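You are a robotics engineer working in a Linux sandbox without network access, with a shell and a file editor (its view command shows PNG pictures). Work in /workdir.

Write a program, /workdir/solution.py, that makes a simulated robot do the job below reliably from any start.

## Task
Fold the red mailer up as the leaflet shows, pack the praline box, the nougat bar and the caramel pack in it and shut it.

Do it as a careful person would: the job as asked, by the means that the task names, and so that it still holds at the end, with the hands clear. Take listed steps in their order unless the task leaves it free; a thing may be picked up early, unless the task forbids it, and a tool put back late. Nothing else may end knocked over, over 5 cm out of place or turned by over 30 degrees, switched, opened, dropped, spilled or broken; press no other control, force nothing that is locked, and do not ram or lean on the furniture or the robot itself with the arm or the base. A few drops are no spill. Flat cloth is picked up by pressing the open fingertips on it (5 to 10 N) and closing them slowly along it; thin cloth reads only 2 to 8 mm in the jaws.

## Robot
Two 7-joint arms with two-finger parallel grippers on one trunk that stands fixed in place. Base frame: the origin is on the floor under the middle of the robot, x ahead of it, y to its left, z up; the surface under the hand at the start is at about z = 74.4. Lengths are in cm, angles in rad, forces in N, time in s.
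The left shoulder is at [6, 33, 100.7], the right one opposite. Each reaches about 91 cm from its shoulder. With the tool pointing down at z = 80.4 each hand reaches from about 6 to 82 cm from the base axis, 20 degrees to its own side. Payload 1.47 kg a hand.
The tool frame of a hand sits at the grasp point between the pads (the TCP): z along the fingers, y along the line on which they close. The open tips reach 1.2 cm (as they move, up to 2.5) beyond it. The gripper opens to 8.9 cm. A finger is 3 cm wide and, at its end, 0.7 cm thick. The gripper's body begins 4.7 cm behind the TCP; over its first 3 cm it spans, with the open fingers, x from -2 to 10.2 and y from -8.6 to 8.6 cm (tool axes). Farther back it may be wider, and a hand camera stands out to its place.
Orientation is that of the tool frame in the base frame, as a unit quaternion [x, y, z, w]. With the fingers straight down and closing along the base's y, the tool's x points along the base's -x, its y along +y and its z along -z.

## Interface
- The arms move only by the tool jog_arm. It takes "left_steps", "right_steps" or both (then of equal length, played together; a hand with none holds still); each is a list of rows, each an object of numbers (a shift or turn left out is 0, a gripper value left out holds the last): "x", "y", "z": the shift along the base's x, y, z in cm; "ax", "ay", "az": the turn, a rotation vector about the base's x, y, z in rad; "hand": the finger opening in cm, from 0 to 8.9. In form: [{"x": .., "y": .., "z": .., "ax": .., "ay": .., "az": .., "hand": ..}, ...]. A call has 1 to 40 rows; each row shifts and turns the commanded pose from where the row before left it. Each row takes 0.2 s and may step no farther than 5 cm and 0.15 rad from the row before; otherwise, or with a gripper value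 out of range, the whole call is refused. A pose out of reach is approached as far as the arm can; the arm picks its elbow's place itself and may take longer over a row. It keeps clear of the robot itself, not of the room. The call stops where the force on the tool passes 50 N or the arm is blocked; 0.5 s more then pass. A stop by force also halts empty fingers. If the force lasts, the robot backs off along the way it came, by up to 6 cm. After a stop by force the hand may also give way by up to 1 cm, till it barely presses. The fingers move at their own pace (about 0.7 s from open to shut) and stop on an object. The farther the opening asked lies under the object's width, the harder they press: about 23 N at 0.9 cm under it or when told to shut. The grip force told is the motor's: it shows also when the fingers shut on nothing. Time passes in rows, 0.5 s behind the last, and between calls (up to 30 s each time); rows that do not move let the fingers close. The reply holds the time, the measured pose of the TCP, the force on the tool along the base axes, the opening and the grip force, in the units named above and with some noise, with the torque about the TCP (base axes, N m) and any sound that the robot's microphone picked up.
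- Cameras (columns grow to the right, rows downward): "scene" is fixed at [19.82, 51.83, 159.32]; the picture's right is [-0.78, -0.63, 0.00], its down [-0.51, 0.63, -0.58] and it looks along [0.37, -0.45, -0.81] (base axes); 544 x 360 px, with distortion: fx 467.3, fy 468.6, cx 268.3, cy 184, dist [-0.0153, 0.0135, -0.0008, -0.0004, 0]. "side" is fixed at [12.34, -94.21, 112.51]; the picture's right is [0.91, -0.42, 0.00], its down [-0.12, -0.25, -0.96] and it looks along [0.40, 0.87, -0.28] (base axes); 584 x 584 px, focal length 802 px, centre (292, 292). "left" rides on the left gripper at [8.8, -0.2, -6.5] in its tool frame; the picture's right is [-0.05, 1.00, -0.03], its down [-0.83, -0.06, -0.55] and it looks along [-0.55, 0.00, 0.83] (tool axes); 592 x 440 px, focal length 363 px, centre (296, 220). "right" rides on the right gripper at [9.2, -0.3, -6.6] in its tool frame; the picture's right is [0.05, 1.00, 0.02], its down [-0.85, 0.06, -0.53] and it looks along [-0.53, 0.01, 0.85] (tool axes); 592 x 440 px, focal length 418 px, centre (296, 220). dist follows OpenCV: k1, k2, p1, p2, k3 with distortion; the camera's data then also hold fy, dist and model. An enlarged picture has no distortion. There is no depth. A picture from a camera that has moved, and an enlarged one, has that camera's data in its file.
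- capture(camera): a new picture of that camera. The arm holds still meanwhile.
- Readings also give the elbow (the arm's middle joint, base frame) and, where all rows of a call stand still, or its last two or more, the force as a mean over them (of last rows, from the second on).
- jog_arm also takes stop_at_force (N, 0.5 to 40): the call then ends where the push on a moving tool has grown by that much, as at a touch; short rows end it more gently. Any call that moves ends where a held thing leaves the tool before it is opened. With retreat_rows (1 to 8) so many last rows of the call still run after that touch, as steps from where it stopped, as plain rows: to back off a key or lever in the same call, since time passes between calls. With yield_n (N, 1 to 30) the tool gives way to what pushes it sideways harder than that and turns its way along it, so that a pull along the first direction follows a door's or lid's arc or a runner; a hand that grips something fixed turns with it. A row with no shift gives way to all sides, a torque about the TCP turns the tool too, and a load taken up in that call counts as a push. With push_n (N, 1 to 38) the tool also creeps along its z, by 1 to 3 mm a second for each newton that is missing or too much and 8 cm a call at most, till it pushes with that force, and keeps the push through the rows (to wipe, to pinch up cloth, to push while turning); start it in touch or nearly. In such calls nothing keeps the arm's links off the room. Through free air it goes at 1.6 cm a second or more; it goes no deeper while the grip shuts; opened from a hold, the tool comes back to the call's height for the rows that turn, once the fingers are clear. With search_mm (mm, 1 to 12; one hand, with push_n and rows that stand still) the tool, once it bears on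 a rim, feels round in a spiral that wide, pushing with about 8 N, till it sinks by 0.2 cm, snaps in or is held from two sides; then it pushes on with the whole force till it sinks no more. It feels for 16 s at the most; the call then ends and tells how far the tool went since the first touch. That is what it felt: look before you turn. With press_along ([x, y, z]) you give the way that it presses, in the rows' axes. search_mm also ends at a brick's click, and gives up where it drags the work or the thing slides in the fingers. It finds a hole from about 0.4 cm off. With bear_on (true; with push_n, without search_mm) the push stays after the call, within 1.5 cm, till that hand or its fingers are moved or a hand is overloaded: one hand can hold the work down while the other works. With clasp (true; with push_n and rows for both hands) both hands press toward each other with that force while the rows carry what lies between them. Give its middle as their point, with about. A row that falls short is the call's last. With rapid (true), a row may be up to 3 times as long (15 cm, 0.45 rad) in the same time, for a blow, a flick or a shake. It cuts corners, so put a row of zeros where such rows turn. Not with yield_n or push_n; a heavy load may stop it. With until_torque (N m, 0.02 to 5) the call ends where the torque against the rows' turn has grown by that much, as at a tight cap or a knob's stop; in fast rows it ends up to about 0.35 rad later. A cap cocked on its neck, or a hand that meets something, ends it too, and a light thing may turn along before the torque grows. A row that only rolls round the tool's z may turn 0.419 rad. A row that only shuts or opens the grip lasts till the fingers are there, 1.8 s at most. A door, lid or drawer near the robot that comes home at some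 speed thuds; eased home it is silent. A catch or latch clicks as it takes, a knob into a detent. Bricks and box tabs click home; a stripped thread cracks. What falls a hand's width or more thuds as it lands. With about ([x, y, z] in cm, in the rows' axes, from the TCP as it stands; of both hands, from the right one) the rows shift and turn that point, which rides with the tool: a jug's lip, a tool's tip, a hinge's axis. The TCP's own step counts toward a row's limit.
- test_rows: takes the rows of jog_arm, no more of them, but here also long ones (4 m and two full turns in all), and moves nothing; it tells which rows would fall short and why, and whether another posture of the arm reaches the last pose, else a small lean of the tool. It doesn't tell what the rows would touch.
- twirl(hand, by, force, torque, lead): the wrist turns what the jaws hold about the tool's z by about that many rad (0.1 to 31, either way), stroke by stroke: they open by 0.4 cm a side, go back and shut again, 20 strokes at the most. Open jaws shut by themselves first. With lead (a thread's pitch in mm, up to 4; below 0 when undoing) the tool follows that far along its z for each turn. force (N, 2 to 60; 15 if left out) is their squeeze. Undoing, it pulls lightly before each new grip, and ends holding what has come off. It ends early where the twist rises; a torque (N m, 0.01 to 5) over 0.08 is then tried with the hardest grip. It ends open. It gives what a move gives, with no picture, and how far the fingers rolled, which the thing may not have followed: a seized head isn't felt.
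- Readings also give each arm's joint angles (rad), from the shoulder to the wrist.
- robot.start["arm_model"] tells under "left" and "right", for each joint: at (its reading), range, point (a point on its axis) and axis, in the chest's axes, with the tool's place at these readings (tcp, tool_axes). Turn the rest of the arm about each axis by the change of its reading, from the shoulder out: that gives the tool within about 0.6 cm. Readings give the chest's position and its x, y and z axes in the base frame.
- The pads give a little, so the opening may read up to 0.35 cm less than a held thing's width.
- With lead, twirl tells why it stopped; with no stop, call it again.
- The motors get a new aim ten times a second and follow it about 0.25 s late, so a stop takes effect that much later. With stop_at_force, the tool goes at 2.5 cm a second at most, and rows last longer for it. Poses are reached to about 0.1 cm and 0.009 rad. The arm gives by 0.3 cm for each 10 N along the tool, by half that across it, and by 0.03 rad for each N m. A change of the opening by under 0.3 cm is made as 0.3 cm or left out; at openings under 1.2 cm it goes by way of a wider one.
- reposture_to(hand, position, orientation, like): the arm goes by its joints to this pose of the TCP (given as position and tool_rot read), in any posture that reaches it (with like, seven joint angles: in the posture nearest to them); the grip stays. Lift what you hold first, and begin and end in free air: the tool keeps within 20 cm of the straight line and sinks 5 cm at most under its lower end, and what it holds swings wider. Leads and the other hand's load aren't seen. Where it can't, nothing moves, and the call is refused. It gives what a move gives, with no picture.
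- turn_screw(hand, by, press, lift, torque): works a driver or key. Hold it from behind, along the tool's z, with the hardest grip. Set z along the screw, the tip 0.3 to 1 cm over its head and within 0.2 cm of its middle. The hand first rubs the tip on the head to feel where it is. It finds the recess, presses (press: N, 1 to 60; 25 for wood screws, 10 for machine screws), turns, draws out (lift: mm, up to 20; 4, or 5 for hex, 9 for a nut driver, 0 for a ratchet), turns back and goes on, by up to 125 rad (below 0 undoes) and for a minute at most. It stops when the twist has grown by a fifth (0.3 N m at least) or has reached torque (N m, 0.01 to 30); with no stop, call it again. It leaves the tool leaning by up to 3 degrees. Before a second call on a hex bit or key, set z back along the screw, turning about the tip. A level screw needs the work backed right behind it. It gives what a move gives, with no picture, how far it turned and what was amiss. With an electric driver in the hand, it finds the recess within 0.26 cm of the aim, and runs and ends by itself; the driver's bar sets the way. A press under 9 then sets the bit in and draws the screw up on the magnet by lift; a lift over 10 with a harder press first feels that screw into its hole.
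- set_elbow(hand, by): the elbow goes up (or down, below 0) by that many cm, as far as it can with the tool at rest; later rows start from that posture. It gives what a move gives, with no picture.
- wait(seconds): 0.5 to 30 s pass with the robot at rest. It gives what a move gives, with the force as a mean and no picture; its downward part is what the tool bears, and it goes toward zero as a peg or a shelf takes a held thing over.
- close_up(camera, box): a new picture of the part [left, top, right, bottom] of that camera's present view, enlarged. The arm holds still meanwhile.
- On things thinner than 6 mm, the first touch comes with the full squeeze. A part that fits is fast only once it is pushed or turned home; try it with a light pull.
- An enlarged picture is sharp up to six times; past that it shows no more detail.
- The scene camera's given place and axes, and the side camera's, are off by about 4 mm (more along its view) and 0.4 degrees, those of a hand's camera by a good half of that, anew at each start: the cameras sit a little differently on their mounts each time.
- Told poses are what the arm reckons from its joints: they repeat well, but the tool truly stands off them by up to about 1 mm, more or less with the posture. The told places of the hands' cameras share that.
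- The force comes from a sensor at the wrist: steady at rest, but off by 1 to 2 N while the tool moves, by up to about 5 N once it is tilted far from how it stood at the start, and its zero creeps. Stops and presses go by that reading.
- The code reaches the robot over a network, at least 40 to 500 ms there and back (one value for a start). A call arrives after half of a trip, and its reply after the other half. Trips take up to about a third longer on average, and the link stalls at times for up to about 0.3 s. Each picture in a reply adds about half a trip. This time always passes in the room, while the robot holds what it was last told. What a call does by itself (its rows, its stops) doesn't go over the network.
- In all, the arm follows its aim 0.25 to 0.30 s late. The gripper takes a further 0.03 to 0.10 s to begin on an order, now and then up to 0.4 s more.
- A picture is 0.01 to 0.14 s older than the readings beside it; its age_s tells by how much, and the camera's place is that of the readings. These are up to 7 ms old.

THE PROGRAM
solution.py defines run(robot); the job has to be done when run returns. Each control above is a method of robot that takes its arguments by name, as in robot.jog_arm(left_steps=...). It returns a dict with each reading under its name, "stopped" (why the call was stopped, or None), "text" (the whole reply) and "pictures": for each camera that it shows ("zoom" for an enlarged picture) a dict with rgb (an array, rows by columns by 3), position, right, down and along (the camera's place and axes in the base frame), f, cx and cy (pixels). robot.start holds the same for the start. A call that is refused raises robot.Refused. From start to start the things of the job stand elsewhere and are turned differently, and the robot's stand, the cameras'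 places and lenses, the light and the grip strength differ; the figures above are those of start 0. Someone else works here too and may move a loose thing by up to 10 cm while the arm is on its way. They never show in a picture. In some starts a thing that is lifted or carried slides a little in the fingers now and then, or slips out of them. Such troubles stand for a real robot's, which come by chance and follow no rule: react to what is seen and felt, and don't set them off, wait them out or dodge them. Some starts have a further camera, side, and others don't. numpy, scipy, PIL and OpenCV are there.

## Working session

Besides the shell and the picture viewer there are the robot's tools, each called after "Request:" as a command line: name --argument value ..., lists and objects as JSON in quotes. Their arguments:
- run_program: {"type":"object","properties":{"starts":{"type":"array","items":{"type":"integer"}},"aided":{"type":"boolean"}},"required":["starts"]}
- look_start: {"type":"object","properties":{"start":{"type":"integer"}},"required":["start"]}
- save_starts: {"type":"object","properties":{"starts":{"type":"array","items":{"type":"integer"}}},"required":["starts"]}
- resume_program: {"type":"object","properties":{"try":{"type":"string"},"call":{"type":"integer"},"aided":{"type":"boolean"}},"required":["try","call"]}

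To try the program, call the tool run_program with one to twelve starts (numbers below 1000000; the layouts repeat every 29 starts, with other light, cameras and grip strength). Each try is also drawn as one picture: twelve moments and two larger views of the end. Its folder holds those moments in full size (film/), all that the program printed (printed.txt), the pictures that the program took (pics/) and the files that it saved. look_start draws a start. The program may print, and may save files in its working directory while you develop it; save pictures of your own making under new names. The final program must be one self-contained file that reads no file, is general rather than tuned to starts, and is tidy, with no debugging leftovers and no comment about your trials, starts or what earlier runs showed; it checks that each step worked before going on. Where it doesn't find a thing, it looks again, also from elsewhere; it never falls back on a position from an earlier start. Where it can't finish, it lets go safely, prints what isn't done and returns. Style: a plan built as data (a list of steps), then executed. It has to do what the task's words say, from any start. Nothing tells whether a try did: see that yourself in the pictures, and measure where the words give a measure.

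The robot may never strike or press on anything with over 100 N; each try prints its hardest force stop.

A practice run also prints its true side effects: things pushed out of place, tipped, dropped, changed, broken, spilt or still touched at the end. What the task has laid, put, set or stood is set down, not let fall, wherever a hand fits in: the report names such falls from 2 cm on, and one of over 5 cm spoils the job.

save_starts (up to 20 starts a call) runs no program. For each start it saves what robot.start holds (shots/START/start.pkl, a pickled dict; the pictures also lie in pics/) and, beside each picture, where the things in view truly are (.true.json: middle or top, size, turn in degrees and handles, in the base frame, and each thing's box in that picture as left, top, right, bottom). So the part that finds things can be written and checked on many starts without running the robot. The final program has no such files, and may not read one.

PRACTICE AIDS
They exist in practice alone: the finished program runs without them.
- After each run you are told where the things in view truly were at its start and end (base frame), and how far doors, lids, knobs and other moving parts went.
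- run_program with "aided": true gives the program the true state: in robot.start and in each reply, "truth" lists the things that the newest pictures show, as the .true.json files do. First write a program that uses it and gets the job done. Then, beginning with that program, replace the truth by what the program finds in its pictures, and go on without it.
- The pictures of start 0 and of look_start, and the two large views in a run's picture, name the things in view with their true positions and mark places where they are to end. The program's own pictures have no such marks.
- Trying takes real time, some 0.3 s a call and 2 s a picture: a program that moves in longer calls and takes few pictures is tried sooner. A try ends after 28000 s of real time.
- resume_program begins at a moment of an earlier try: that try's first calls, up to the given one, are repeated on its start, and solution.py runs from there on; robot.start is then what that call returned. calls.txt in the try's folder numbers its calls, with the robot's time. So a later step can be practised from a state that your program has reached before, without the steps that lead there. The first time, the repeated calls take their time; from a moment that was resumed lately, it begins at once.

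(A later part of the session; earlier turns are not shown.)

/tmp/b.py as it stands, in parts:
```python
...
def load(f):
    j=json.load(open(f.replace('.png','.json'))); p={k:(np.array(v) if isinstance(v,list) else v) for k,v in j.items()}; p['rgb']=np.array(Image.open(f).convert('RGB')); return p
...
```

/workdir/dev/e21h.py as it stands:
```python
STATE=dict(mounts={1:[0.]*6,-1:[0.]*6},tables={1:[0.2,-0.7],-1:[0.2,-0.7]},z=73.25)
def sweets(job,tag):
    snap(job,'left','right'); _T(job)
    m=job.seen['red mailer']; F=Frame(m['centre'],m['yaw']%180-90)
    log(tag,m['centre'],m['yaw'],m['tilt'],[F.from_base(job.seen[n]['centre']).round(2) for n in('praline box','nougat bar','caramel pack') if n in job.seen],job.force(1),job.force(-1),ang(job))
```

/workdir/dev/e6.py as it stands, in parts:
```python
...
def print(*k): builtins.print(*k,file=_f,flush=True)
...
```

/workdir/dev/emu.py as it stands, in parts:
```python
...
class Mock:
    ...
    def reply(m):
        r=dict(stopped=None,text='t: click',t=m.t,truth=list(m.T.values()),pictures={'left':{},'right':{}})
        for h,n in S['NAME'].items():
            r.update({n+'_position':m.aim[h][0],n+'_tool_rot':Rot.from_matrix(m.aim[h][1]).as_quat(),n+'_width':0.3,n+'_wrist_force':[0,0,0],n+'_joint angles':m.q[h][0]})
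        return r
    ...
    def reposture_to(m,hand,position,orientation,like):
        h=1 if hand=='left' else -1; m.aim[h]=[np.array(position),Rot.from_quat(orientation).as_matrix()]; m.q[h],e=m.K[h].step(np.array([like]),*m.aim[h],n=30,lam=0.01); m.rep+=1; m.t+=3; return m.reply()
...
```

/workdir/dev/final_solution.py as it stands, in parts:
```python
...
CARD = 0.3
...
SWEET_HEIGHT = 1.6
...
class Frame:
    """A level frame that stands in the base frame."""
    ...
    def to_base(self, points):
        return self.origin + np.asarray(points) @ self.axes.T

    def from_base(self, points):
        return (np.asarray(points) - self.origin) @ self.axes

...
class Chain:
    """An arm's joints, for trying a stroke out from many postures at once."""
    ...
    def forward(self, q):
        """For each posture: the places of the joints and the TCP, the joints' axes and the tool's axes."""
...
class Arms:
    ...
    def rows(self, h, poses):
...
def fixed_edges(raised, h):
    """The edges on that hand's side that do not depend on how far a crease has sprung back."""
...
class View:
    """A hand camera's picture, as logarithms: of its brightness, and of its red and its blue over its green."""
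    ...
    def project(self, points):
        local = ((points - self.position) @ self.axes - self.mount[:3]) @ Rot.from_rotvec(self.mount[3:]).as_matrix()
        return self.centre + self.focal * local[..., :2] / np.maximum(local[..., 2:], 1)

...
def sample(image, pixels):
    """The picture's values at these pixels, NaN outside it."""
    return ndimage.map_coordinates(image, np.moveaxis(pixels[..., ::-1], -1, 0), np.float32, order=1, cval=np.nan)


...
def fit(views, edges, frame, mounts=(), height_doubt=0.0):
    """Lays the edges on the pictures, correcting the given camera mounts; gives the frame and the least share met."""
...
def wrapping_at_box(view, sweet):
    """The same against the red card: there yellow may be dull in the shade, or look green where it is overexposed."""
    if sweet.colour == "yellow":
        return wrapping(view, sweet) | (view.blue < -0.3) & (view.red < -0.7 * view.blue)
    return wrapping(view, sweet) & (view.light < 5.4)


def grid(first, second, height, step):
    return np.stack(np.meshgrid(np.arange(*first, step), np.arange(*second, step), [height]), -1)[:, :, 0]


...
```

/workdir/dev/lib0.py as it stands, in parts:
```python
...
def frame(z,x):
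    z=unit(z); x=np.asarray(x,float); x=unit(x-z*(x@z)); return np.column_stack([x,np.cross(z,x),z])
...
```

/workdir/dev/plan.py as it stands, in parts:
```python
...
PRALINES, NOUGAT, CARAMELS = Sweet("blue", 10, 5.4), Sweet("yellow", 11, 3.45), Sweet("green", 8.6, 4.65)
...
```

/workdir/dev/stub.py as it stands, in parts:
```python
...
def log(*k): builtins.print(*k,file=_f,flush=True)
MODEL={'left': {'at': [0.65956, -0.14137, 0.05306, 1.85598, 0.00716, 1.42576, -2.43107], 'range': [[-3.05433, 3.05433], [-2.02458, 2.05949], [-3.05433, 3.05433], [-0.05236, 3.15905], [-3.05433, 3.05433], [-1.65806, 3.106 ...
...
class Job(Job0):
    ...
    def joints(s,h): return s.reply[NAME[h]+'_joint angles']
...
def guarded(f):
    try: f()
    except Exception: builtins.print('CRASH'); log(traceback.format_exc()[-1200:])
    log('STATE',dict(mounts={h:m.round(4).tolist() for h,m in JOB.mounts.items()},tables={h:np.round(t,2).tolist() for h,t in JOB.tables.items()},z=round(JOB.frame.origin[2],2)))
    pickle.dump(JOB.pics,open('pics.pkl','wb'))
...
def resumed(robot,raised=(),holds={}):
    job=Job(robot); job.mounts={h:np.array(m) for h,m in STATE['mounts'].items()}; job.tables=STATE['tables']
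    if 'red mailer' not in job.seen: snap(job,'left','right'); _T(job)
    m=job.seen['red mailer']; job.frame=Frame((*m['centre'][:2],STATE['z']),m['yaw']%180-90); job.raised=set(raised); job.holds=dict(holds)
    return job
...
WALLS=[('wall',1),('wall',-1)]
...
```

Request:
resume_program --try "110_start110" --call 484 --aided true

```text
start 110: the program ran to its end; ended at 1006 s after 4 calls; force stops 0; side effects: sweets box left side is still touched; sweets box left inner is still touched; picture: runs/115_start110/film.png
truly, at the start (base frame, cm): red mailer middle [40.8, 0.4, 73.4], turned -62.0 degrees; praline box middle [36.6, -23.9, 74.1], turned -132.0 degrees; red mailer inside top [41.2, 0.6, 73.6], turned -62.0 degrees; nougat bar middle [55.0, -35.4, 74.0], turned -171.0 degrees; caramel pack middle [60.4, -23.7, 74.1], turned 43.0 degrees; red mailer back wall middle [49.1, 4.9, 73.4], turned to -0.0 degrees (shut 90.0, open 0.0); red mailer right back ear middle [54.5, -5.4, 73.4], turned to 0.0 degrees (shut 90.0, open 0.0); red mailer lid middle [57.2, 9.2, 73.4], turned to -0.0 degrees (shut 90.0, open 0.0); red mailer right lid wing middle [62.3, -0.2, 73.4], turned to 0.0 degrees (shut 90.0, open 0.0); red mailer left back ear middle [43.4, 15.0, 73.4], turned to 0.0 degrees (shut 90.0, open 0.0); red mailer right outer wall middle [46.9, -10.9, 73.4], turned to -0.0 degrees (shut 90.0, open 0.0); red mailer left lid wing middle [52.0, 18.7, 73.4], turned to 0.0 degrees (shut 90.0, open 0.0); red mailer left outer wall middle [34.7, 11.6, 73.4], turned to -0.0 degrees (shut 90.0, open 0.0); red mailer right wall top middle [48.8, -14.2, 73.4], turned to 0.0 degrees (shut 90.0, open 0.0); red mailer front wall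 middle [32.7, -4.1, 73.4], turned to 0.0 degrees (shut 90.0, open 0.0); red mailer tuck flap middle [64.9, 13.4, 73.4], turned to -0.0 degrees (shut 90.0, open 0.0)
truly, at the end (base frame, cm): red mailer middle [41.8, -0.6, 73.5], turned -73.0 degrees; praline box middle [41.9, -0.8, 74.4], turned -165.0 degrees; red mailer inside top [42.1, -0.5, 73.6], turned -73.0 degrees; nougat bar middle [39.8, -1.0, 76.0], turned 103.0 degrees; caramel pack middle [39.9, -1.2, 77.6], turned 104.0 degrees; red mailer left wall top middle [39.1, 8.0, 80.4], turned to 88.2 degrees (shut 90.0, open 0.0); red mailer left front ear middle [36.0, 7.0, 76.8], turned to 89.6 degrees (shut 90.0, open 0.0); red mailer left inner wall middle [39.2, 7.7, 77.0], turned to 92.2 degrees (shut 90.0, open 0.0); red mailer left outer wall middle [39.0, 8.3, 76.9], turned to 89.8 degrees (shut 90.0, open 0.0); red mailer left back ear middle [42.2, 9.0, 76.8], turned to 89.6 degrees (shut 90.0, open 0.0); red mailer left lid wing middle [42.8, 7.8, 86.2], turned to 100.1 degrees (shut 90.0, open 0.0); red mailer front wall middle [36.1, -2.4, 76.9], turned to 90.0 degrees (shut 90.0, open 0.0); red mailer back wall middle [47.4, 1.1, 76.9], turned to 89.5 degrees (shut 90.0, open 0.0); red mailer lid middle [47.5, 1.2, 86.1], turned to -0.6 degrees (shut 90.0, open 0.0); red mailer right wall top middle [44.5, -9.2, 80.3], turned to 90.9 degrees (shut 90.0, open 0.0); red mailer right inner wall middle [44.3, -8.9, 76.9], turned to 88.5 degrees (shut 90.0, open 0.0)
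truly, parts that move: red mailer back wall turns from 90 (shut) to 0 (open) degrees: -0 at the start, -0 to 89.5 on the way, 89.5 at the end; red mailer right back ear turns from 90 (shut) to 0 (open) degrees: 0 at the start, 0 to 89.5 on the way, 89.5 at the end; red mailer lid turns from 90 (shut) to 0 (open) degrees: -0 at the start, -4.5 to -0 on the way, -0.6 at the end; red mailer right lid wing turns from 90 (shut) to 0 (open) degrees: 0 at the start, 0 to 166.9 on the way, 99.5 at the end; red mailer left back ear turns from 90 (shut) to 0 (open) degrees: 0 at the start, 0 to 89.6 on the way, 89.6 at the end; red mailer right outer wall turns from 90 (shut) to 0 (open) degrees: -0 at the start, -0 to 89.6 on the way, 89.6 at the end; red mailer left lid wing turns from 90 (shut) to 0 (open) degrees: 0 at the start, 0 to 100.3 on the way, 100.1 at the end; red mailer left outer wall turns from 90 (shut) to 0 (open) degrees: -0 at the start, -0 to 90.1 on the way, 89.8 at the end
```

```bash
cd /workdir; cat $(ls -d runs/*start110 | tail -1)/log.txt | cut -c1-260; sed -n 166,233p dev/final_solution.py
```

```text
t: 1005.6
left_position: [36.52, 7.14, 80.82]
left_tool_rot: [-0.152, 0.985, 0.013, 0.085]
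left_wrist_force: [-0.2, 0.3, -0.1]
left_ft_torque: [-0.09, -0.04, -0.02]
left_width: 0.97
left_finger_force: 20.3
left_joint angles: [0.77, 0.024, -0.028, 2.562, -0.323, 0.489, -1.815]
left_elbow: [10.4, 29.02, 129.91]
right_position: [46.19, -22.42, 104.38]
right_tool_rot: [0.803, -0.595, 0.002, -0.001]
right_wrist_force: [-0.1, -0.1, 0.5]
right_ft_torque: [0.0, -0.01, 0.02]
right_width: 0.0
right_finger_force: 16.7
right_joint angles: [0.173, -0.218, 0.077, 2.051, 0.014, 1.304, 1.52]
right_elbow: [4.69, -32.8, 130.4]
chest position: [0.01, -0.01, 100.69]
chest axes: [[1.0, -0.0001, 0.0], [0.0001, 1.0, 0.0], [0.0, 0.0, 1.0]]
   ! 2 close_up ['2.70 times; it has an f, cx and cy of its own'] [] None None [([41.8, -0.6], -73.0)]
returned [41.8, -0.6, 73.5] -73.0 0 [array([ 0.04, -0.22,  0.9 ]), array([-2.06,  0.11,  2.5 ]), array([-1.99, -0.02,  4.1 ])] [-0.1   0.35 -0.1 ] [-0.12 -0.07  0.5 ] LLW=100
STATE {'mounts': {1: [0.0, 0.0, 0.0, 0.0, 0.0, 0.0], -1: [0.0, 0.0, 0.0, 0.0, 0.0, 0.0]}, 'tables': {1: [0.2, -0.7], -1: [0.2, -0.7]}, 'z': np.float64(73.25)}


# ---------------------------------------------------------------- the arms

class Chain:
    """An arm's joints, for trying a stroke out from many postures at once."""

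    BULK = np.transpose([(0, 0, -8), (0, 0, -24), (7, 0, -8)])

    def __init__(self, model, chest):
        self.rest, self.axes = np.array(model["at"]), np.array(model["axis"])
        self.low, self.high = np.transpose(model["range"])
        self.shoulder = np.add(chest, model["point"][0])
        self.links = np.diff(model["point"] + [model["tcp"]], axis=0)
        self.tool = np.transpose(model["tool_axes"])
        self.cross = np.array([np.cross(np.eye(3), axis) for axis in self.axes])

    def forward(self, q):
        """For each posture: the places of the joints and the TCP, the joints' axes and the tool's axes."""
        angle = (q - self.rest)[..., None, None]
        turns = np.eye(3) + np.sin(angle) * self.cross + (1 - np.cos(angle)) * (self.cross @ self.cross)
        turns = np.stack(list(itertools.accumulate(turns.swapaxes(0, 1), np.matmul)), 1)
        links = np.einsum("njab,jb->nja", turns, self.links)
        places = self.shoulder + np.cumsum(np.concatenate([0 * links[:, :1], links], 1), 1)
        return places, np.einsum("njab,jb->nja", turns, self.axes), turns[:, -1] @ self.tool

    def solve(self, q, pose, rounds, damping, firm=False):
        """Brings the postures to the pose by the least motion; also gives the leeway left, in rad.

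        For a firm press the arm has to keep farther away from singular postures.
        """
        for _ in range(rounds):
            places, axes, tool = self.forward(q)
            miss = np.hstack([pose[0] - places[:, -1], 30 * Rot.from_matrix(pose[1] @ tool.swapaxes(1, 2)).as_rotvec()])
            rates = np.concatenate([np.cross(axes, places[:, -1:] - places[:, :-1]), 30 * axes], 2)
            damped = rates.swapaxes(1, 2) @ rates + damping * np.eye(6)
            change = (rates @ np.linalg.solve(damped, miss[..., None]))[..., 0]
            q = np.clip(q + change / np.maximum(1, 2.5 * np.abs(change).max(1, keepdims=True)), self.low, self.high)
        places -= self.shoulder
        hand = places[:, -1:] + (tool @ self.BULK).swapaxes(1, 2)
        hand[..., 2] = np.maximum(hand[..., 2], 0)
        ends = np.delete(np.minimum(q - self.low, self.high - q), 3, 1).min(1)
        stretched, twisted = q[:, 3] - 0.5, 2.5 - np.abs(q[:, 4])
        bulge_at_shoulder = (q[:, 1] < 0) & (q[:, 2] * self.axes[0, 2] < 0)
        folded = 3 * (3.17 - 0.2 * np.minimum(q[:, 2] ** 2, 1.5 + 0.6 * bulge_at_shoulder) - q[:, 3])
        singular = (np.linalg.svd(rates, compute_uv=False)[:, -1] - 2.5) / 15 + (0 if firm else 0.21)
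        spare = [ends, stretched, twisted, folded, singular, (np.linalg.norm(hand, axis=2).min(1) - 12.5) / 10,
                 (places[:, 3, 2] + 0.4 * np.minimum(places[:, 3, 0], 0)) / 30]
        return q, np.where(np.linalg.norm(miss, axis=1) < 0.3, np.min(spare, 0), -np.linalg.norm(miss, axis=1) / 30)

    def leeway(self, q, poses, firm):
        """The least leeway that each posture keeps along the poses; a joint that has to race has none."""
        least = np.full(len(q), EASY)
        for pose in poses:
            last, (q, spare) = q, self.solve(q, pose, 4, 0.2, firm)
            least = np.min([least, spare, 0.8 - np.abs(q - last).max(1)], 0)
        return least

    def posture(self, poses, firm):
        """The leeway and the joints of the best posture to begin the poses in; a high elbow is preferred."""
        outward = self.axes[0, 2] * np.radians(bearing(poses[0][0] - self.shoulder))
        seeds = [(outward - swivel, pitch, swivel, 1.7, 0, 1.2, roll) for swivel, pitch, roll
                 in itertools.product(np.linspace(-1.5, 1.5, 7), (-0.7, 0.7), (-2.5, 0, 2.5))]
        q, _ = self.solve(np.array(seeds), poses[0], 25, 4)
        least = self.leeway(q, poses, firm)
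        best = np.argmax(least - 0.02 * np.abs(q[:, [2, 4]]).sum(1))
        return least[best], q[best]
```

```bash
cd /workdir && cat > dev/t6.py <<'E'
import sys,os; os.chdir('/tmp')
exec(''.join(open('/workdir/dev/%s.py'%n).read() for n in('core','see','fold','plan','stub')))
c=Chain(MODEL['right'],[0,0,100.69]); F=Frame((41.7,-0.6,73.35),18)
a=np.array([-1.883, 0.581, 2.354, 2.417, -0.274, 0.632, 1.824]); b=np.array([0.173, -0.218, 0.077, 2.051, 0.014, 1.304, 1.52])
p,_,t=c.forward(np.linspace(a,b,13))
for x,r in zip(p,t): print(F.from_base(x[-1]),F.from_base(x[-1]+2.5*r[:,2]))
E
python3 dev/t6.py; cat dev/emu.py | head -80; ls dev/emu | head
```

```text
[  1.65 -12.47  31.  ] [  2.78 -11.72  28.9 ]
[  1.57 -12.46  26.02] [  2.37 -11.71  23.77]
[  1.02 -12.78  21.56] [  1.51 -12.09  19.21]
[  0.22 -13.55  17.92] [  0.43 -12.96  15.5 ]
[ -0.59 -14.74  15.34] [ -0.62 -14.29  12.88]
[ -1.23 -16.23  13.95] [ -1.43 -15.94  11.47]
[ -1.59 -17.82  13.78] [ -1.89 -17.68  11.31]
[ -1.67 -19.31  14.8 ] [ -2.02 -19.3   12.33]
[ -1.56 -20.52  16.87] [ -1.92 -20.61  14.4 ]
[ -1.44 -21.36  19.79] [ -1.74 -21.51  17.32]
[ -1.46 -21.84  23.31] [ -1.68 -22.    20.83]
[ -1.77 -22.05  27.15] [ -1.88 -22.17  24.65]
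[ -2.44 -22.15  31.01] [ -2.43 -22.16  28.51]
# kinematic dry run of the whole plan on the known layouts
import sys,os,json,glob; sys.path.insert(0,'/workdir/dev'); os.chdir('/tmp')
from kin import *
from feas import clear
S={}; exec(''.join(open('/workdir/dev/%s.py'%n).read() for n in('core','see','fold','plan','stub')),S)
S['require']=lambda *k:None
def touch(s,h,by,force=3,step=.1): s.move(h,[s.shifted(h,np.array(by)*0.5)]); return True
S['Arms'].touch=touch; S['has_card']=lambda *k:True
DRAG=S['drag']
def true_frame(job): m=job.robot.r.T['red mailer']; return S['Frame']((*m['centre'][:2],m['foot_top_z'][0]),m['yaw']%180-90)
def look(s,h,share=0):
    if 'the box' not in s.step: s.frame=true_frame(s)
    return True
class FV:
    red=np.zeros(1)
    def surroundings(s,e): return 0,0
def spot(view,frame,sweet,slack,margin=0):
    job=S['JOB']; t=job.robot.r.T[job.step[9:]]; return frame.from_base(t['centre'])*(1,1,0),S['heading'](t['yaw']-frame.yaw),*t['size'][:2]
def is_packed(job,h,sweet,goal): S['locate'](job,h); return False
S['Job'].look=look; S['Job'].view=lambda s,h:FV(); S['Job'].share=lambda *k:0; S['Job'].sees_card=lambda *k:0
S.update(lies_ready=lambda *k:1,search=lambda *k:0,fit=lambda *k:(true_frame(S['JOB']),1),spot_sweet=spot,slippage=lambda *k:0,packed_at=is_packed,feel_card=lambda *k:.39)
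class Mock:
    Refused=Exception
    def __init__(m,s,lay=None):
        d=pickle.load(open(f'/workdir/shots/{s}/start.pkl','rb')); m.K=arms(s); m.q={h:np.array([d[n+'_joint angles']]) for h,n in S['NAME'].items()}
        m.T={}
        for f in glob.glob(f'/workdir/shots/{s}/pics/*.true.json'):
            for t in json.load(open(f))['things']: m.T[t['name']]=t
        if lay: m.T['red mailer']['centre'][:2]=lay[:2]; m.T['red mailer']['yaw']=lay[2]-90
        m.aim={h:[x[0] for x in m.K[h].fk(m.q[h])[:2]] for h in m.q}; m.t=0; m.bad={}; m.job=None; m.rep=0
        m.start={**d,**m.reply()}
    def reply(m):
        r=dict(stopped=None,text='t: click',t=m.t,truth=list(m.T.values()),pictures={'left':{},'right':{}})
        for h,n in S['NAME'].items():
            r.update({n+'_position':m.aim[h][0],n+'_tool_rot':Rot.from_matrix(m.aim[h][1]).as_quat(),n+'_width':0.3,n+'_wrist_force':[0,0,0],n+'_joint angles':m.q[h][0]})
        return r
    def jog_arm(m,left_steps=(),right_steps=(),**o):
        m.t+=0.7+0.2*max(len(left_steps),len(right_steps))
        for h,rows in((1,left_steps),(-1,right_steps)):
            k=m.K[h]
            for r in rows:
                d=np.array([r[c] for c in'xyz']); w=np.array([r['a'+c] for c in'xyz']); assert np.linalg.norm(d)<5 and np.linalg.norm(w)<0.15
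                if 'stop_at_force' in o: m.t+=max(0,np.linalg.norm(d)/2.5-0.2)
                m.aim[h]=[m.aim[h][0]+d,Rot.from_rotvec(w).as_matrix()@m.aim[h][1]]
                q,e=k.step(m.q[h],*m.aim[h],n=4,lam=0.004,mx=0.3)
                if e[0]>0.1: q,e=k.step(q,*m.aim[h],n=60,lam=0.004,mx=0.1)
                if np.abs(q-m.q[h]).max()>0.6: m.bad.setdefault((m.job.step.replace('the ','')[:20],'LR'[h<0]),set()).add('fast')
                m.q[h]=q; lim=np.minimum(q-k.rng[:,0],k.rng[:,1]-q)[0]
                key=(m.job.step.replace('the ','')[:20],'LR'[h<0])
                if e[0]>0.15: m.bad.setdefault(key,set()).add('X'+('^' if m.aim[h][0][2]>88 else ''))
                if os.environ.get('DBG') and os.environ['DBG']==key[0]+key[1]: print(m.job.frame.from_base(m.aim[h][0]).round(1),q[0],e)
                if lim.min()<0.05: m.bad.setdefault(key,set()).add('j%d'%(lim.argmin()+1))
        return m.reply()
    def reposture_to(m,hand,position,orientation,like):
        h=1 if hand=='left' else -1; m.aim[h]=[np.array(position),Rot.from_quat(orientation).as_matrix()]; m.q[h],e=m.K[h].step(np.array([like]),*m.aim[h],n=30,lam=0.01); m.rep+=1; m.t+=3; return m.reply()
    def wait(m,seconds): m.t+=seconds; return m.reply()
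    def capture(m,camera): return m.reply()
def go(s,lay=None):
    m=Mock(s,lay); job=m.job=S['Job'](m); ways=[]
    S['st']=lambda a,n,*k,**w: ways.append('{%s %s}'%(''.join(x[0] for x in a.step.split() if x!='the'),n.replace(', ',',').replace('way ','').replace('0.30 ','').replace('tight ',''))) if n.startswith(('way','tight')) and not (n[:3]=='way' and ('(' not in n or 'pack' in a.step) and '0.30' in n and 'side' not in a.step and 'the box' not in a.step) and not ('wall' in a.step and '0.30' in n and 'side' not in a.step) and not (n[0]=='t' and float(n.split()[2])>0.15 and not ('[' in n and 'left' in n)) else None
    def drag(job,goal):
        m.T['red mailer']['centre'][:2]=goal.origin[:2]; m.T['red mailer']['yaw']=goal.yaw-90; ways.append('->%s %.0f'%(goal.origin[:2].round(),goal.yaw)); DRAG(job,goal)
    S['drag']=drag
    for what,step,args in S['PLAN']:
        job.step=what; f=job.frame; step(job,*args); m.T['red mailer']['centre'][:2]=job.frame.origin[:2]; m.T['red mailer']['yaw']=job.frame.yaw-90
        if what.startswith('roll the left'): m.T['red mailer']['centre'][:2]=job.frame.to_base((1.6,0.5,0))[:2]; m.T['red mailer']['yaw']+=3
    print(s,lay or LAY[s],'t=%d rep=%d'%(m.t,m.rep),*ways,'\n     ',' '.join('[%s %s %s]'%(*k,','.join(sorted(v))) for k,v in m.bad.items()),flush=True)
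if __name__=='__main__':
    for s in(map(int,sys.argv[1:]) if len(sys.argv)>1 else LAY): go(s)
dev/emu
```

```bash
cd /workdir && grep -n -A14 "def travel" dev/core.py && cat dev/e21h.py > dev/e22.py && cat >> dev/e22.py <<'E'
def run(robot):
    def f():
        job=resumed(robot,WALLS+[('side',1),('side',-1)]); sweets(job,'before')
        job.frame.origin[2]=73.37
        job.reply=job.robot.reposture_to(hand='right',position=[46.19,-22.42,104.38],orientation=[0.803,-0.595,0.002,-0.001],like=[0.173,-0.218,0.077,2.051,0.014,1.304,1.52]); log(job.reply['t'],job.joints(-1)); sweets(job,'after')
    guarded(f)
E
dev/mk e22.py
```

```text
397:    def travel(self, h, *stroke, firm=False, force=10):
398-        """Crosses over to the start of a stroke, in a posture that suits all of it, and feels its way down."""
399-        self.rise(h)
400-        above, *down = self.way_down(h, stroke[0])
401-        self.cross_to(h, above, self.posture(h, stroke, firm)[1])
402-        st(self, 'tight %s %.2f %s' % (NAME[h], self.posture(h, stroke, firm)[0], np.round(self.joints(h), 2) if firm else ''))
403-        self.move(h, down[:1] or [above], 4.5, slack=1.5)
404-        if down:
405-            self.descend(h, down[1], force)
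```

Request:
resume_program --try "110_start110" --call 483 --aided true

```text
start 110: the program ran to its end; ended at 1006 s after 5 calls; force stops 0; side effects: sweets box left side is still touched; sweets box left inner is still touched; picture: runs/116_start110/film.png
truly, at the start (base frame, cm): red mailer middle [40.8, 0.4, 73.4], turned -62.0 degrees; praline box middle [36.6, -23.9, 74.1], turned -132.0 degrees; red mailer inside top [41.2, 0.6, 73.6], turned -62.0 degrees; nougat bar middle [55.0, -35.4, 74.0], turned -171.0 degrees; caramel pack middle [60.4, -23.7, 74.1], turned 43.0 degrees; red mailer back wall middle [49.1, 4.9, 73.4], turned to -0.0 degrees (shut 90.0, open 0.0); red mailer right back ear middle [54.5, -5.4, 73.4], turned to 0.0 degrees (shut 90.0, open 0.0); red mailer lid middle [57.2, 9.2, 73.4], turned to -0.0 degrees (shut 90.0, open 0.0); red mailer right lid wing middle [62.3, -0.2, 73.4], turned to 0.0 degrees (shut 90.0, open 0.0); red mailer left back ear middle [43.4, 15.0, 73.4], turned to 0.0 degrees (shut 90.0, open 0.0); red mailer right outer wall middle [46.9, -10.9, 73.4], turned to -0.0 degrees (shut 90.0, open 0.0); red mailer left lid wing middle [52.0, 18.7, 73.4], turned to 0.0 degrees (shut 90.0, open 0.0); red mailer left outer wall middle [34.7, 11.6, 73.4], turned to -0.0 degrees (shut 90.0, open 0.0); red mailer right wall top middle [48.8, -14.2, 73.4], turned to 0.0 degrees (shut 90.0, open 0.0); red mailer front wall middle [32.7, -4.1, 73.4], turned to 0.0 degrees (shut 90.0, open 0.0); red mailer tuck flap middle [64.9, 13.4, 73.4], turned to -0.0 degrees (shut 90.0, open 0.0)
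truly, at the end (base frame, cm): red mailer middle [41.7, -0.6, 73.5], turned -73.0 degrees; praline box middle [42.0, -0.7, 74.4], turned -163.0 degrees; nougat bar middle [40.4, -0.8, 76.0], turned 107.0 degrees; caramel pack middle [40.6, -0.9, 77.6], turned 108.0 degrees; red mailer left wall top middle [39.0, 7.9, 80.3], turned to 90.4 degrees (shut 90.0, open 0.0); red mailer left front ear middle [35.9, 7.0, 76.8], turned to 89.6 degrees (shut 90.0, open 0.0); red mailer left inner wall middle [39.1, 7.7, 76.9], turned to 90.0 degrees (shut 90.0, open 0.0); red mailer left outer wall middle [38.9, 8.3, 76.9], turned to 89.9 degrees (shut 90.0, open 0.0); red mailer left back ear middle [42.1, 9.0, 76.8], turned to 89.6 degrees (shut 90.0, open 0.0); red mailer left lid wing middle [42.9, 7.9, 86.2], turned to 100.2 degrees (shut 90.0, open 0.0); red mailer front wall middle [36.1, -2.4, 76.9], turned to 90.0 degrees (shut 90.0, open 0.0); red mailer back wall middle [47.4, 1.2, 76.9], turned to 89.3 degrees (shut 90.0, open 0.0); red mailer lid middle [47.6, 1.2, 86.1], turned to -1.4 degrees (shut 90.0, open 0.0); red mailer right wall top middle [44.4, -9.2, 80.3], turned to 90.9 degrees (shut 90.0, open 0.0); red mailer right inner wall middle [44.3, -8.9, 76.9], turned to 88.5 degrees (shut 90.0, open 0.0); red mailer right lid wing middle [47.5, -6.9, 86.2], turned to 99.8 degrees (shut 90.0, open 0.0)
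truly, parts that move: red mailer back wall turns from 90 (shut) to 0 (open) degrees: -0 at the start, -0 to 89.3 on the way, 89.3 at the end; red mailer right back ear turns from 90 (shut) to 0 (open) degrees: 0 at the start, 0 to 89.5 on the way, 89.5 at the end; red mailer lid turns from 90 (shut) to 0 (open) degrees: -0 at the start, -4.5 to -0 on the way, -1.4 at the end; red mailer right lid wing turns from 90 (shut) to 0 (open) degrees: 0 at the start, 0 to 166.9 on the way, 99.8 at the end; red mailer left back ear turns from 90 (shut) to 0 (open) degrees: 0 at the start, 0 to 89.6 on the way, 89.6 at the end; red mailer right outer wall turns from 90 (shut) to 0 (open) degrees: -0 at the start, -0 to 89.6 on the way, 89.6 at the end; red mailer left lid wing turns from 90 (shut) to 0 (open) degrees: 0 at the start, 0 to 100.3 on the way, 100.2 at the end; red mailer left outer wall turns from 90 (shut) to 0 (open) degrees: -0 at the start, -0 to 90.1 on the way, 89.9 at the end
```

```bash
cd /workdir && d=$(ls -d runs/*start110 | tail -1); echo $d; cat $d/log.txt | cut -c1-260; ls $d/film
```

```text
runs/116_start110
before [41.7, -0.6, 73.5] -72.0 0 [array([ 0.35, -0.22,  0.9 ]), array([-1.3 ,  0.21,  2.5 ]), array([-1.14,  0.05,  4.1 ])] [ 0.85  0.67 -0.1 ] [-0.6   0.41  0.4 ] LLW=100
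1005.6 [0.161, -0.22, 0.086, 2.051, 0.019, 1.306, 1.515]
after [41.7, -0.6, 73.5] -73.0 0 [array([ 0.26, -0.18,  0.9 ]), array([-1.3 ,  0.19,  2.5 ]), array([-1.14,  0.03,  4.1 ])] [-0.49  1.42  1.4 ] [-0.35 -0.1   0.5 ] LLW=100 RLW=100
STATE {'mounts': {1: [0.0, 0.0, 0.0, 0.0, 0.0, 0.0], -1: [0.0, 0.0, 0.0, 0.0, 0.0, 0.0]}, 'tables': {1: [0.2, -0.7], -1: [0.2, -0.7]}, 'z': np.float64(73.37)}
00_978s.png
01_978s.png
02_978s.png
03_978s.png
04_978s.png
05_978s.png
06_1006s.png
07_1006s.png
08_1006s.png
09_1006s.png
10_1006s.png
11_1006s.png
```

```bash
cd /workdir && cat > dev/t7.py <<'E'
import sys,os,glob,json; os.chdir('/tmp')
exec(''.join(open('/workdir/dev/%s.py'%n).read() for n in('core','see','fold','plan','stub')))
from PIL import Image
def front(view,frame):
    strip=grid((-6,-3.5),(-1.5,1.5),CARD+SWEET_HEIGHT,0.05)
    px=view.project(frame.to_base(strip))
    red=sample(view.red,px).mean(0)
    out=[]
    for thr in (0.62,0.4):
        share=sample(view.red>thr,px).mean(0)
        out.append(strip[0,np.nancumsum(share-0.5).argmax(),0])
    return out
R=set(WALLS+[('side',1),('side',-1)]); rows=[]
for f in sorted(glob.glob('/workdir/runs/*/pics.pkl')):
    if f.split('/')[3][:3]<'070' or f.split('/')[3][:3]>'109': continue
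    P=[p for p in pickle.load(open(f,'rb')) if p['step']=='shut the lid' and p['h']==-1]
    if len(P)<2 or 'praline box' not in P[1]['truth']: continue
    p=P[1]; T=p['truth']; view=View(p['pic'],np.array(p['mounts'][-1]),p['tables'][-1])
    if T['red mailer lid']['now']>10: continue
    fr,met=fit([view],fixed_edges(R,-1),Frame(*p['frame']))
    m=T['red mailer']; t=T['praline box']; true=Frame(m['centre'],m['yaw']%180-90).from_base(t['centre'])[0]-t['size'][0]/2
    rows.append((true,*front(view,fr),f.split('/')[3]))
for r in sorted(rows): print('%.2f  %.2f %.2f %s'%r,end=' | ')
a=np.array([r[:3] for r in rows]); print('\n',(a[:,1:]-a[:,:1]).mean(0),(a[:,1:]-a[:,:1]).std(0))
for n in('499','524','529','541','543','549','556'):
    b='/workdir/runs/110_start110/pics/%s_right'%n; d=json.load(open(b+'.json')); d={k:np.array(v) if isinstance(v,list) else v for k,v in d.items()}; d['rgb']=np.array(Image.open(b+'.png').convert('RGB'))
    if n=='499': print({k:v for k,v in d.items() if k!='rgb'})
    try:
        view=View(d,np.zeros(6)); fr,met=fit([view],fixed_edges(R,-1),Frame((41.7,-0.6,73.3),18)); print(n,met,front(view,fr))
    except KeyError as e: print(e)
E
python3 dev/t7.py
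```

```text
-5.20  -5.25 -5.20 082_start94 | -5.10  -5.25 -5.20 078_start65 | -5.10  -5.25 -5.20 082_start69 | -5.07  -5.40 -5.30 106_start46 | -5.06  -5.15 -5.10 090_start89 | -5.06  -5.20 -5.15 107_start46 | -5.03  -5.65 -5.55 082_start88 | -5.02  -5.35 -5.25 100_start123 | -5.00  -5.65 -5.50 090_start98 | -5.00  -5.20 -5.15 076_start40 | -4.99  -5.30 -5.15 071_start36 | -4.96  -4.85 -4.80 078_start63 | -4.96  -5.00 -4.95 078_start38 | -4.95  -5.10 -5.00 070_start31 | -4.90  -5.15 -5.05 100_start129 | -4.87  -5.05 -4.90 082_start99 | -4.86  -4.95 -4.95 078_start59 | -4.84  -4.90 -4.80 082_start61 | -4.83  -4.90 -4.80 078_start60 | -4.83  -5.65 -5.55 100_start117 | -4.83  -4.90 -4.80 071_start30 | -4.81  -5.05 -5.00 107_start17 | -4.80  -5.05 -4.95 082_start71 | -4.78  -4.90 -4.80 090_start92 | -4.77  -4.80 -4.70 082_start96 | -4.76  -4.90 -4.90 100_start128 | -4.76  -4.95 -4.90 090_start99 | -4.76  -4.85 -4.75 076_start41 | -4.76  -4.90 -4.80 078_start70 | -4.75  -4.80 -4.75 100_start130 | -4.75  -4.80 -4.70 090_start66 | -4.74  -4.85 -4.75 089_start61 | -4.74  -5.00 -4.85 100_start125 | -4.74  -4.85 -4.80 088_start61 | -4.72  -4.85 -4.75 090_start87 | -4.70  -5.00 -4.95 076_start42 | -4.69  -4.90 -4.75 100_start121 | -4.68  -4.85 -4.75 100_start150 | -4.65  -4.80 -4.70 090_start95 | -4.65  -4.65 -4.60 082_start66 | -4.64  -4.55 -4.50 078_start62 | -4.62  -4.85 -4.80 076_start43 | -4.61  -4.85 -4.75 076_start32 | -4.59  -4.65 -4.60 082_start72 | -4.58  -4.55 -4.50 106_start47 | -4.57  -4.55 -4.50 107_start51 | -4.57  -4.75 -4.65 107_start22 | -4.57  -4.55 -4.45 106_start51 | -4.57  -4.60 -4.50 098_start68 | -4.57  -4.60 -4.50 099_start68 | -4.57  -4.55 -4.50 090_start68 | -4.57  -4.65 -4.55 076_start35 | -4.56  -4.55 -4.50 090_start101 | -4.55  -4.75 -4.65 076_start37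 | -4.53  -4.45 -4.40 108_start47 | -4.51  -4.60 -4.50 100_start120 | -4.50  -4.65 -4.55 071_start29 | -4.47  -4.50 -4.45 090_start97 | -4.46  -4.60 -4.50 090_start93 | -4.45  -4.50 -4.40 100_start126 | -4.43  -4.45 -4.30 082_start91 | -4.43  -4.65 -4.55 078_start58 | -4.37  -4.50 -4.40 071_start33 | -4.36  -4.40 -4.30 078_start39 | -4.35  -4.50 -4.45 082_start64 | -4.33  -4.40 -4.35 106_start76 | -4.32  -4.45 -4.35 107_start105 | -4.32  -4.35 -4.30 107_start18 | -4.28  -4.40 -4.30 076_start34 | -4.19  -4.35 -4.25 108_start18 | -3.90  -4.10 -4.10 108_start134 | -3.69  -3.95 -3.85 090_start90 | 
 [-0.14 -0.06] [0.15 0.14]
{'position': array([ 49.65, -31.13, 111.01]), 'right': array([-0.95, -0.32,  0.04]), 'down': array([-0.25,  0.8 ,  0.55]), 'along': array([-0.21,  0.51, -0.83]), 'f': 431.3, 'cx': 296.0, 'cy': 220.0, 'age_s': 0.124}
499 1.0 [np.float64(-5.050000000000003), np.float64(-5.0000000000000036)]
524 1.0 [np.float64(-5.100000000000003), np.float64(-5.0000000000000036)]
529 1.0 [np.float64(-5.050000000000003), np.float64(-5.0000000000000036)]
541 1.0 [np.float64(-5.350000000000002), np.float64(-5.250000000000003)]
543 1.0 [np.float64(-5.350000000000002), np.float64(-5.250000000000003)]
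549 1.0 [np.float64(-5.350000000000002), np.float64(-5.3000000000000025)]
556 1.0 [np.float64(-5.350000000000002), np.float64(-5.3000000000000025)]
```

```bash
cd /workdir && python3 - <<'E'
t=open('dev/t7.py').read()
i=t.index('def front'); j=t.index('R=set')
t=t[:i]+'''def front(view,frame):
    layer=grid((-5,4),(-6,8.5),3.5+SWEET_HEIGHT,0.2)
    top=layer[sample(wrapping_at_box(view,CARAMELS),view.project(frame.to_base(layer)))>0.5]
    return np.median(top[:,0]),np.mean(top[:,0])
'''+t[j:]
t=t.replace("t=T['praline box']","t=T['caramel pack']").replace("-t['size'][0]/2","").replace("View(d,np.zeros(6))","View(d,np.zeros(6),(0.2,-0.7))").replace("if n=='499': print","if 0: print")
open('dev/t8.py','w').write(t)
E
python3 dev/t8.py; sed -n '/^def nudge/,/^def look_for/p;/^def set_down/,/^# ---.*the lid/p;/^def shut_lid/,$p' dev/fold.py; cat dev/plan.py | sed -n 18,30p
```

```text
-1.36  -1.40 -1.39 107_start46 | -1.33  -1.40 -1.32 107_start51 | -1.32  -1.60 -1.47 076_start35 | -1.32  -1.60 -1.47 106_start76 | -1.31  -1.40 -1.31 082_start88 | -1.31  -1.40 -1.45 090_start93 | -1.31  -1.20 -1.29 090_start89 | -1.30  -1.60 -1.40 082_start64 | -1.30  -1.20 -1.27 090_start66 | -1.30  -1.60 -1.48 107_start18 | -1.29  -1.20 -1.24 071_start30 | -1.29  -1.40 -1.32 106_start47 | -1.29  -1.40 -1.29 108_start47 | -1.29  -1.20 -1.28 078_start60 | -1.29  -1.40 -1.32 078_start65 | -1.27  -1.20 -1.24 082_start72 | -1.26  -1.20 -1.20 090_start101 | -1.26  -1.20 -1.28 078_start59 | -1.26  -1.20 -1.42 100_start117 | -1.24  -1.20 -1.25 082_start96 | -1.24  -1.60 -1.40 108_start18 | -1.24  -1.40 -1.40 106_start46 | -1.23  -1.60 -1.43 107_start105 | -1.23  -1.20 -1.23 082_start94 | -1.23  -1.20 -1.26 106_start51 | -1.23  -1.20 -1.24 082_start61 | -1.23  -1.00 -1.13 078_start62 | -1.22  -1.20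 -1.28 090_start68 | -1.22  -1.20 -1.27 098_start68 | -1.22  -1.20 -1.27 099_start68 | -1.22  -1.20 -1.15 078_start63 | -1.22  -1.20 -1.22 078_start39 | -1.21  -1.20 -1.17 082_start91 | -1.21  -1.20 -1.23 090_start97 | -1.21  -1.40 -1.40 107_start17 | -1.21  -1.40 -1.36 108_start134 | -1.20  -1.20 -1.26 100_start126 | -1.20  -1.40 -1.40 090_start87 | -1.20  -1.20 -1.32 071_start29 | -1.20  -1.20 -1.21 076_start40 | -1.20  -1.00 -1.22 090_start95 | -1.20  -1.40 -1.31 070_start31 | -1.20  -1.20 -1.22 082_start69 | -1.20  -1.20 -1.25 090_start98 | -1.20  -1.40 -1.33 082_start71 | -1.20  -1.20 -1.23 088_start61 | -1.19  -1.20 -1.23 100_start120 | -1.19  -1.20 -1.31 078_start58 | -1.19  -1.40 -1.22 071_start36 | -1.17  -1.20 -1.21 078_start38 | -1.14  -1.40 -1.31 100_start123 | -1.12  -1.20 -1.23 082_start99 | -1.12  -1.20 -1.25 090_start99 | -1.12  -1.20 -1.31 107_start22 | -1.12  -1.20 -1.22 090_start92 | -1.12  -1.20 -1.21 100_start121 | -1.12  -1.20 -1.20 100_start128 | -1.11  -1.40 -1.23 078_start70 | -1.11  -1.20 -1.26 076_start32 | -1.11  -1.30 -1.24 100_start130 | -1.11  -1.40 -1.31 100_start129 | -1.11  -1.00 -1.20 076_start37 | -1.10  -1.40 -1.30 076_start41 | -1.10  -1.40 -1.26 076_start42 | -1.10  -1.20 -1.20 076_start34 | -1.08  -1.00 -1.14 071_start33 | -1.08  -1.40 -1.20 100_start150 | -1.08  -1.20 -1.19 100_start125 | -1.08  -1.20 -1.20 076_start43 | -1.04  -1.20 -1.17 090_start90 | -0.76  -0.80 -0.91 089_start61 | 12.40  -2.60 -2.60 082_start66 | 
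 [-0.28 -0.28] [1.75 1.75]
499 1.0 (np.float64(-1.1999999999999966), np.float64(-1.18474399164054))
524 1.0 (np.float64(-1.1999999999999966), np.float64(-1.2069473684210492))
529 1.0 (np.float64(-1.1999999999999966), np.float64(-1.1742331288343524))
541 1.0 (np.float64(-1.9999999999999973), np.float64(-1.9884263959390838))
543 1.0 (np.float64(-1.9999999999999973), np.float64(-1.9859613428280747))
549 1.0 (np.float64(-1.9999999999999973), np.float64(-1.9513800424628425))
556 1.0 (np.float64(-1.9999999999999973), np.float64(-1.9207818930041127))
def nudge(job, h, shift):
    """Slides the sweet that lies under the fingertips."""
    require(job.touch(h, -4 * W, 1.5), "the sweet is not under the finger")
    job.move(h, [job.shifted(h, share * shift - 0.15 * W) for share in (0, 0, 1)], 0.4, stop_at_force=12)
    st(job, 'on top %s' % job.place(h), h)


def look_for(job, h, sweet, spot, height, slack):
def set_down(job, h, pose, width):
    job.descend(h, (pose[0] + 0.9 * W, *pose[1:]))
    job.carrying = False
    require(job.touch(h, -(pose[0][2] - 0.5) * W, 2), "it does not come to rest")
    st(job, 'laid %.2f' % (job.place(h)[2] - pose[0][2]), h)
    job.grip(h, width + 0.7)
    job.move(h, [job.shifted(h, 9 * W)], 1.5)


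def packed_at(job, h, sweet, goal):
    """Where the sweet lies in the box, taking it to lie crosswise, or None if it does not show there."""
    locate(job, h)
    view, layer = job.view(h), grid((-5, 4), (-6, 8.5), goal[2] + SWEET_HEIGHT, 0.2)
    top = layer[job.covered(view, wrapping_at_box(view, sweet), layer)]
    st(job, 'packed %d' % len(top))
    if len(top) < 450:
        return None
    return np.median(top[:, 0]), h * (np.percentile(h * top[:, 1], 2) + sweet.length / 2)


def pack(job, sweet, along, goal, leans):
    """Lays a sweet on the pile in the box, lengthwise along the given way; if it sits badly, it is put back."""
    h = RIGHT
    park(job, -h)
    if packed_at(job, h, sweet, goal):
        return
    middle, axis, length, width = sweet_within_reach(job, h, sweet)
    axis = axis * np.sign(axis @ middle)
    stroke = partial(carry_stroke, middle, axis, width, along, goal)
    signs = [sign for sign in (1, -1) if sign > 0 or np.any(np.abs(middle - 11 * axis)[:2] > (11, 18))]
    way = job.easiest(itertools.product((None, 8, 18), leans, (0, 1), signs), lambda way: [(h, stroke(way))])
    pick, *carry, put = stroke(way)
    job.travel(h, (*pick[:2], width + 1.8), *carry, put, force=6)
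    held = job.grip(h, width - 0.7)
    st(job, 'picked', h)
    require(abs(held - width) < 0.5, "it is not between the fingers")
    job.carrying = True
    job.move(h, carry)
    under = job.frame.to_base(goal + carry[-1][0] - put[0])
    slid = slippage(job.view(h), sweet, length, under, job.frame.axes @ along)
    st(job, 'slid %.2f' % slid, h)
    known = job.frame
    if job.look(-h) and job.frame.distance(known) < 0.6:
        job.frame = known
    shift = -slid * along * (abs(slid) > 0.3)
    job.move(h, [(carry[-1][0] + shift, *put[1:])])
    if abs(slid) > 1.6 or job.move(h, [(put[0] + shift + 1.2 * W, *put[1:])], 0.5, stop_at_force=5):
        job.move(h, carry[::-1])
        set_down(job, h, pick, width)
        raise Trouble("it does not go into the box")
    set_down(job, h, (put[0] + shift, *put[1:]), width)
    require(packed_at(job, h, sweet, goal), "it is not in the box")


def tidy_pile(job, h, sweet, goal):
    """Draws the top sweet back with a fingertip if it has got into the way of a wing."""
    for _ in range(3):
        u, v = packed_at(job, h, sweet, goal) or goal[:2]
        st(job, 'pile %.1f %.1f' % (u, v))
        if abs(v) < 2:
            return
        park(job, -h)
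        job.travel(h, tips_at((u, np.clip(v, -2, 2), RIM), facing(-U, u=-10), 0))
        nudge(job, h, -v * V)
    raise Trouble("the top sweet stays in the way of a wing")


# ---------------------------------------------------------------- the lid
def shut_lid(job, h):
    """One hand guides the tuck in behind the front wall, like a shoehorn, while the other presses the lid down."""
    def press(first, last):
        arc = [on_lid(-h, t) for t in np.linspace(first, last, 6)]
        require(not job.move(-h, arc, 0.5, stop_at_force=15), "the lid sticks")
        st(job, 'pressed to %d' % last, -h, h)

    hold(job, -h, hold_beside_lid)
    lay, bend = lid_strokes(h)
    job.travel(h, *lay, *bend)
    require(not job.move(h, lay, 1.5, stop_at_force=7), "a wing catches on the rim")
    st(job, 'down', h, -h)
    job.push(-h, swung(job.shifted(-h), vec(0, -9.45 * h, RIM), -h * U, 14), 9, stay=True)
    job.bear_down(-h, 30)
    st(job, 'firm', h, -h)
    require(job.force(-h)[2] > 20, "the box slid out from under the holding hand")
    idle = job.force(h)
    require(not job.move(h, bend, 0.3, stop_at_force=25), "the tuck does not bend")
    st(job, 'bent %s' % job.place(-h), h, idle=idle)
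    require((idle - job.force(h))[0] < 5.5, "the tuck has not come over the rim")
    require(job.touch(h, -1.5 * W), "the front wall is not under the finger")
    job.bear_down(h, 15)
    st(job, 'horn %s' % job.place(h), h)
    del job.holds[-h]
    job.travel(-h, on_lid(-h, 35), on_lid(-h, 90))
    press(35, 50)
    job.push(h, swung(job.shifted(h), vec(-5.9, 0, RIM), V, -10), 15, stay=True)
    st(job, 'tilted', h, -h)
    press(50, 69)
    job.move(h, [job.shifted(h, vec(0, 0, 1.2)), job.shifted(h, vec(-3, 0, 3))], 0.5)
    park(job, h)
    press(69, 86)
    job.touch(-h, -1.3 * W, 7)
    st(job, 'home %.2f' % (job.place(-h)[2] - on_lid(-h, 90)[0][2]), -h)
    job.wait(10)
    park(job, -h)
    for hand in NAME:
        require(job.look(hand, 0.8), "the tuck is not inside")
    require(not job.sees_card(h, grid((-5, -1), (10.2, 10.8), RIM, 0.2) * (1, -h, 1)), "the lid gapes")
    ("roll the right inner wall in", roll_side, (RIGHT, hold_rim)),
    ("bring the box within reach", place_box, (LEFT,)),
    ("pack the praline box", pack, (PRALINES, -U, vec(0.25, 0, 0.3), (12,))),
    ("pack the nougat bar", pack, (NOUGAT, -V, vec(-1.1, 0, 1.9), (0, 10, -10, 20, -20))),
    ("pack the caramel pack", pack, (CARAMELS, -V, vec(-1.1, 0, 3.5), (0, 10, -10, 20, -20))),
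    ("fold the left wing in", fold_wing, (LEFT,)),
    ("fold the right wing in", fold_wing, (RIGHT,)),
    ("clear the way for the wings", tidy_pile, (RIGHT, CARAMELS, vec(-1.1, 0, 3.5))),
    ("shut the lid", shut_lid, (RIGHT,)),
]


def stand_back(job):
```

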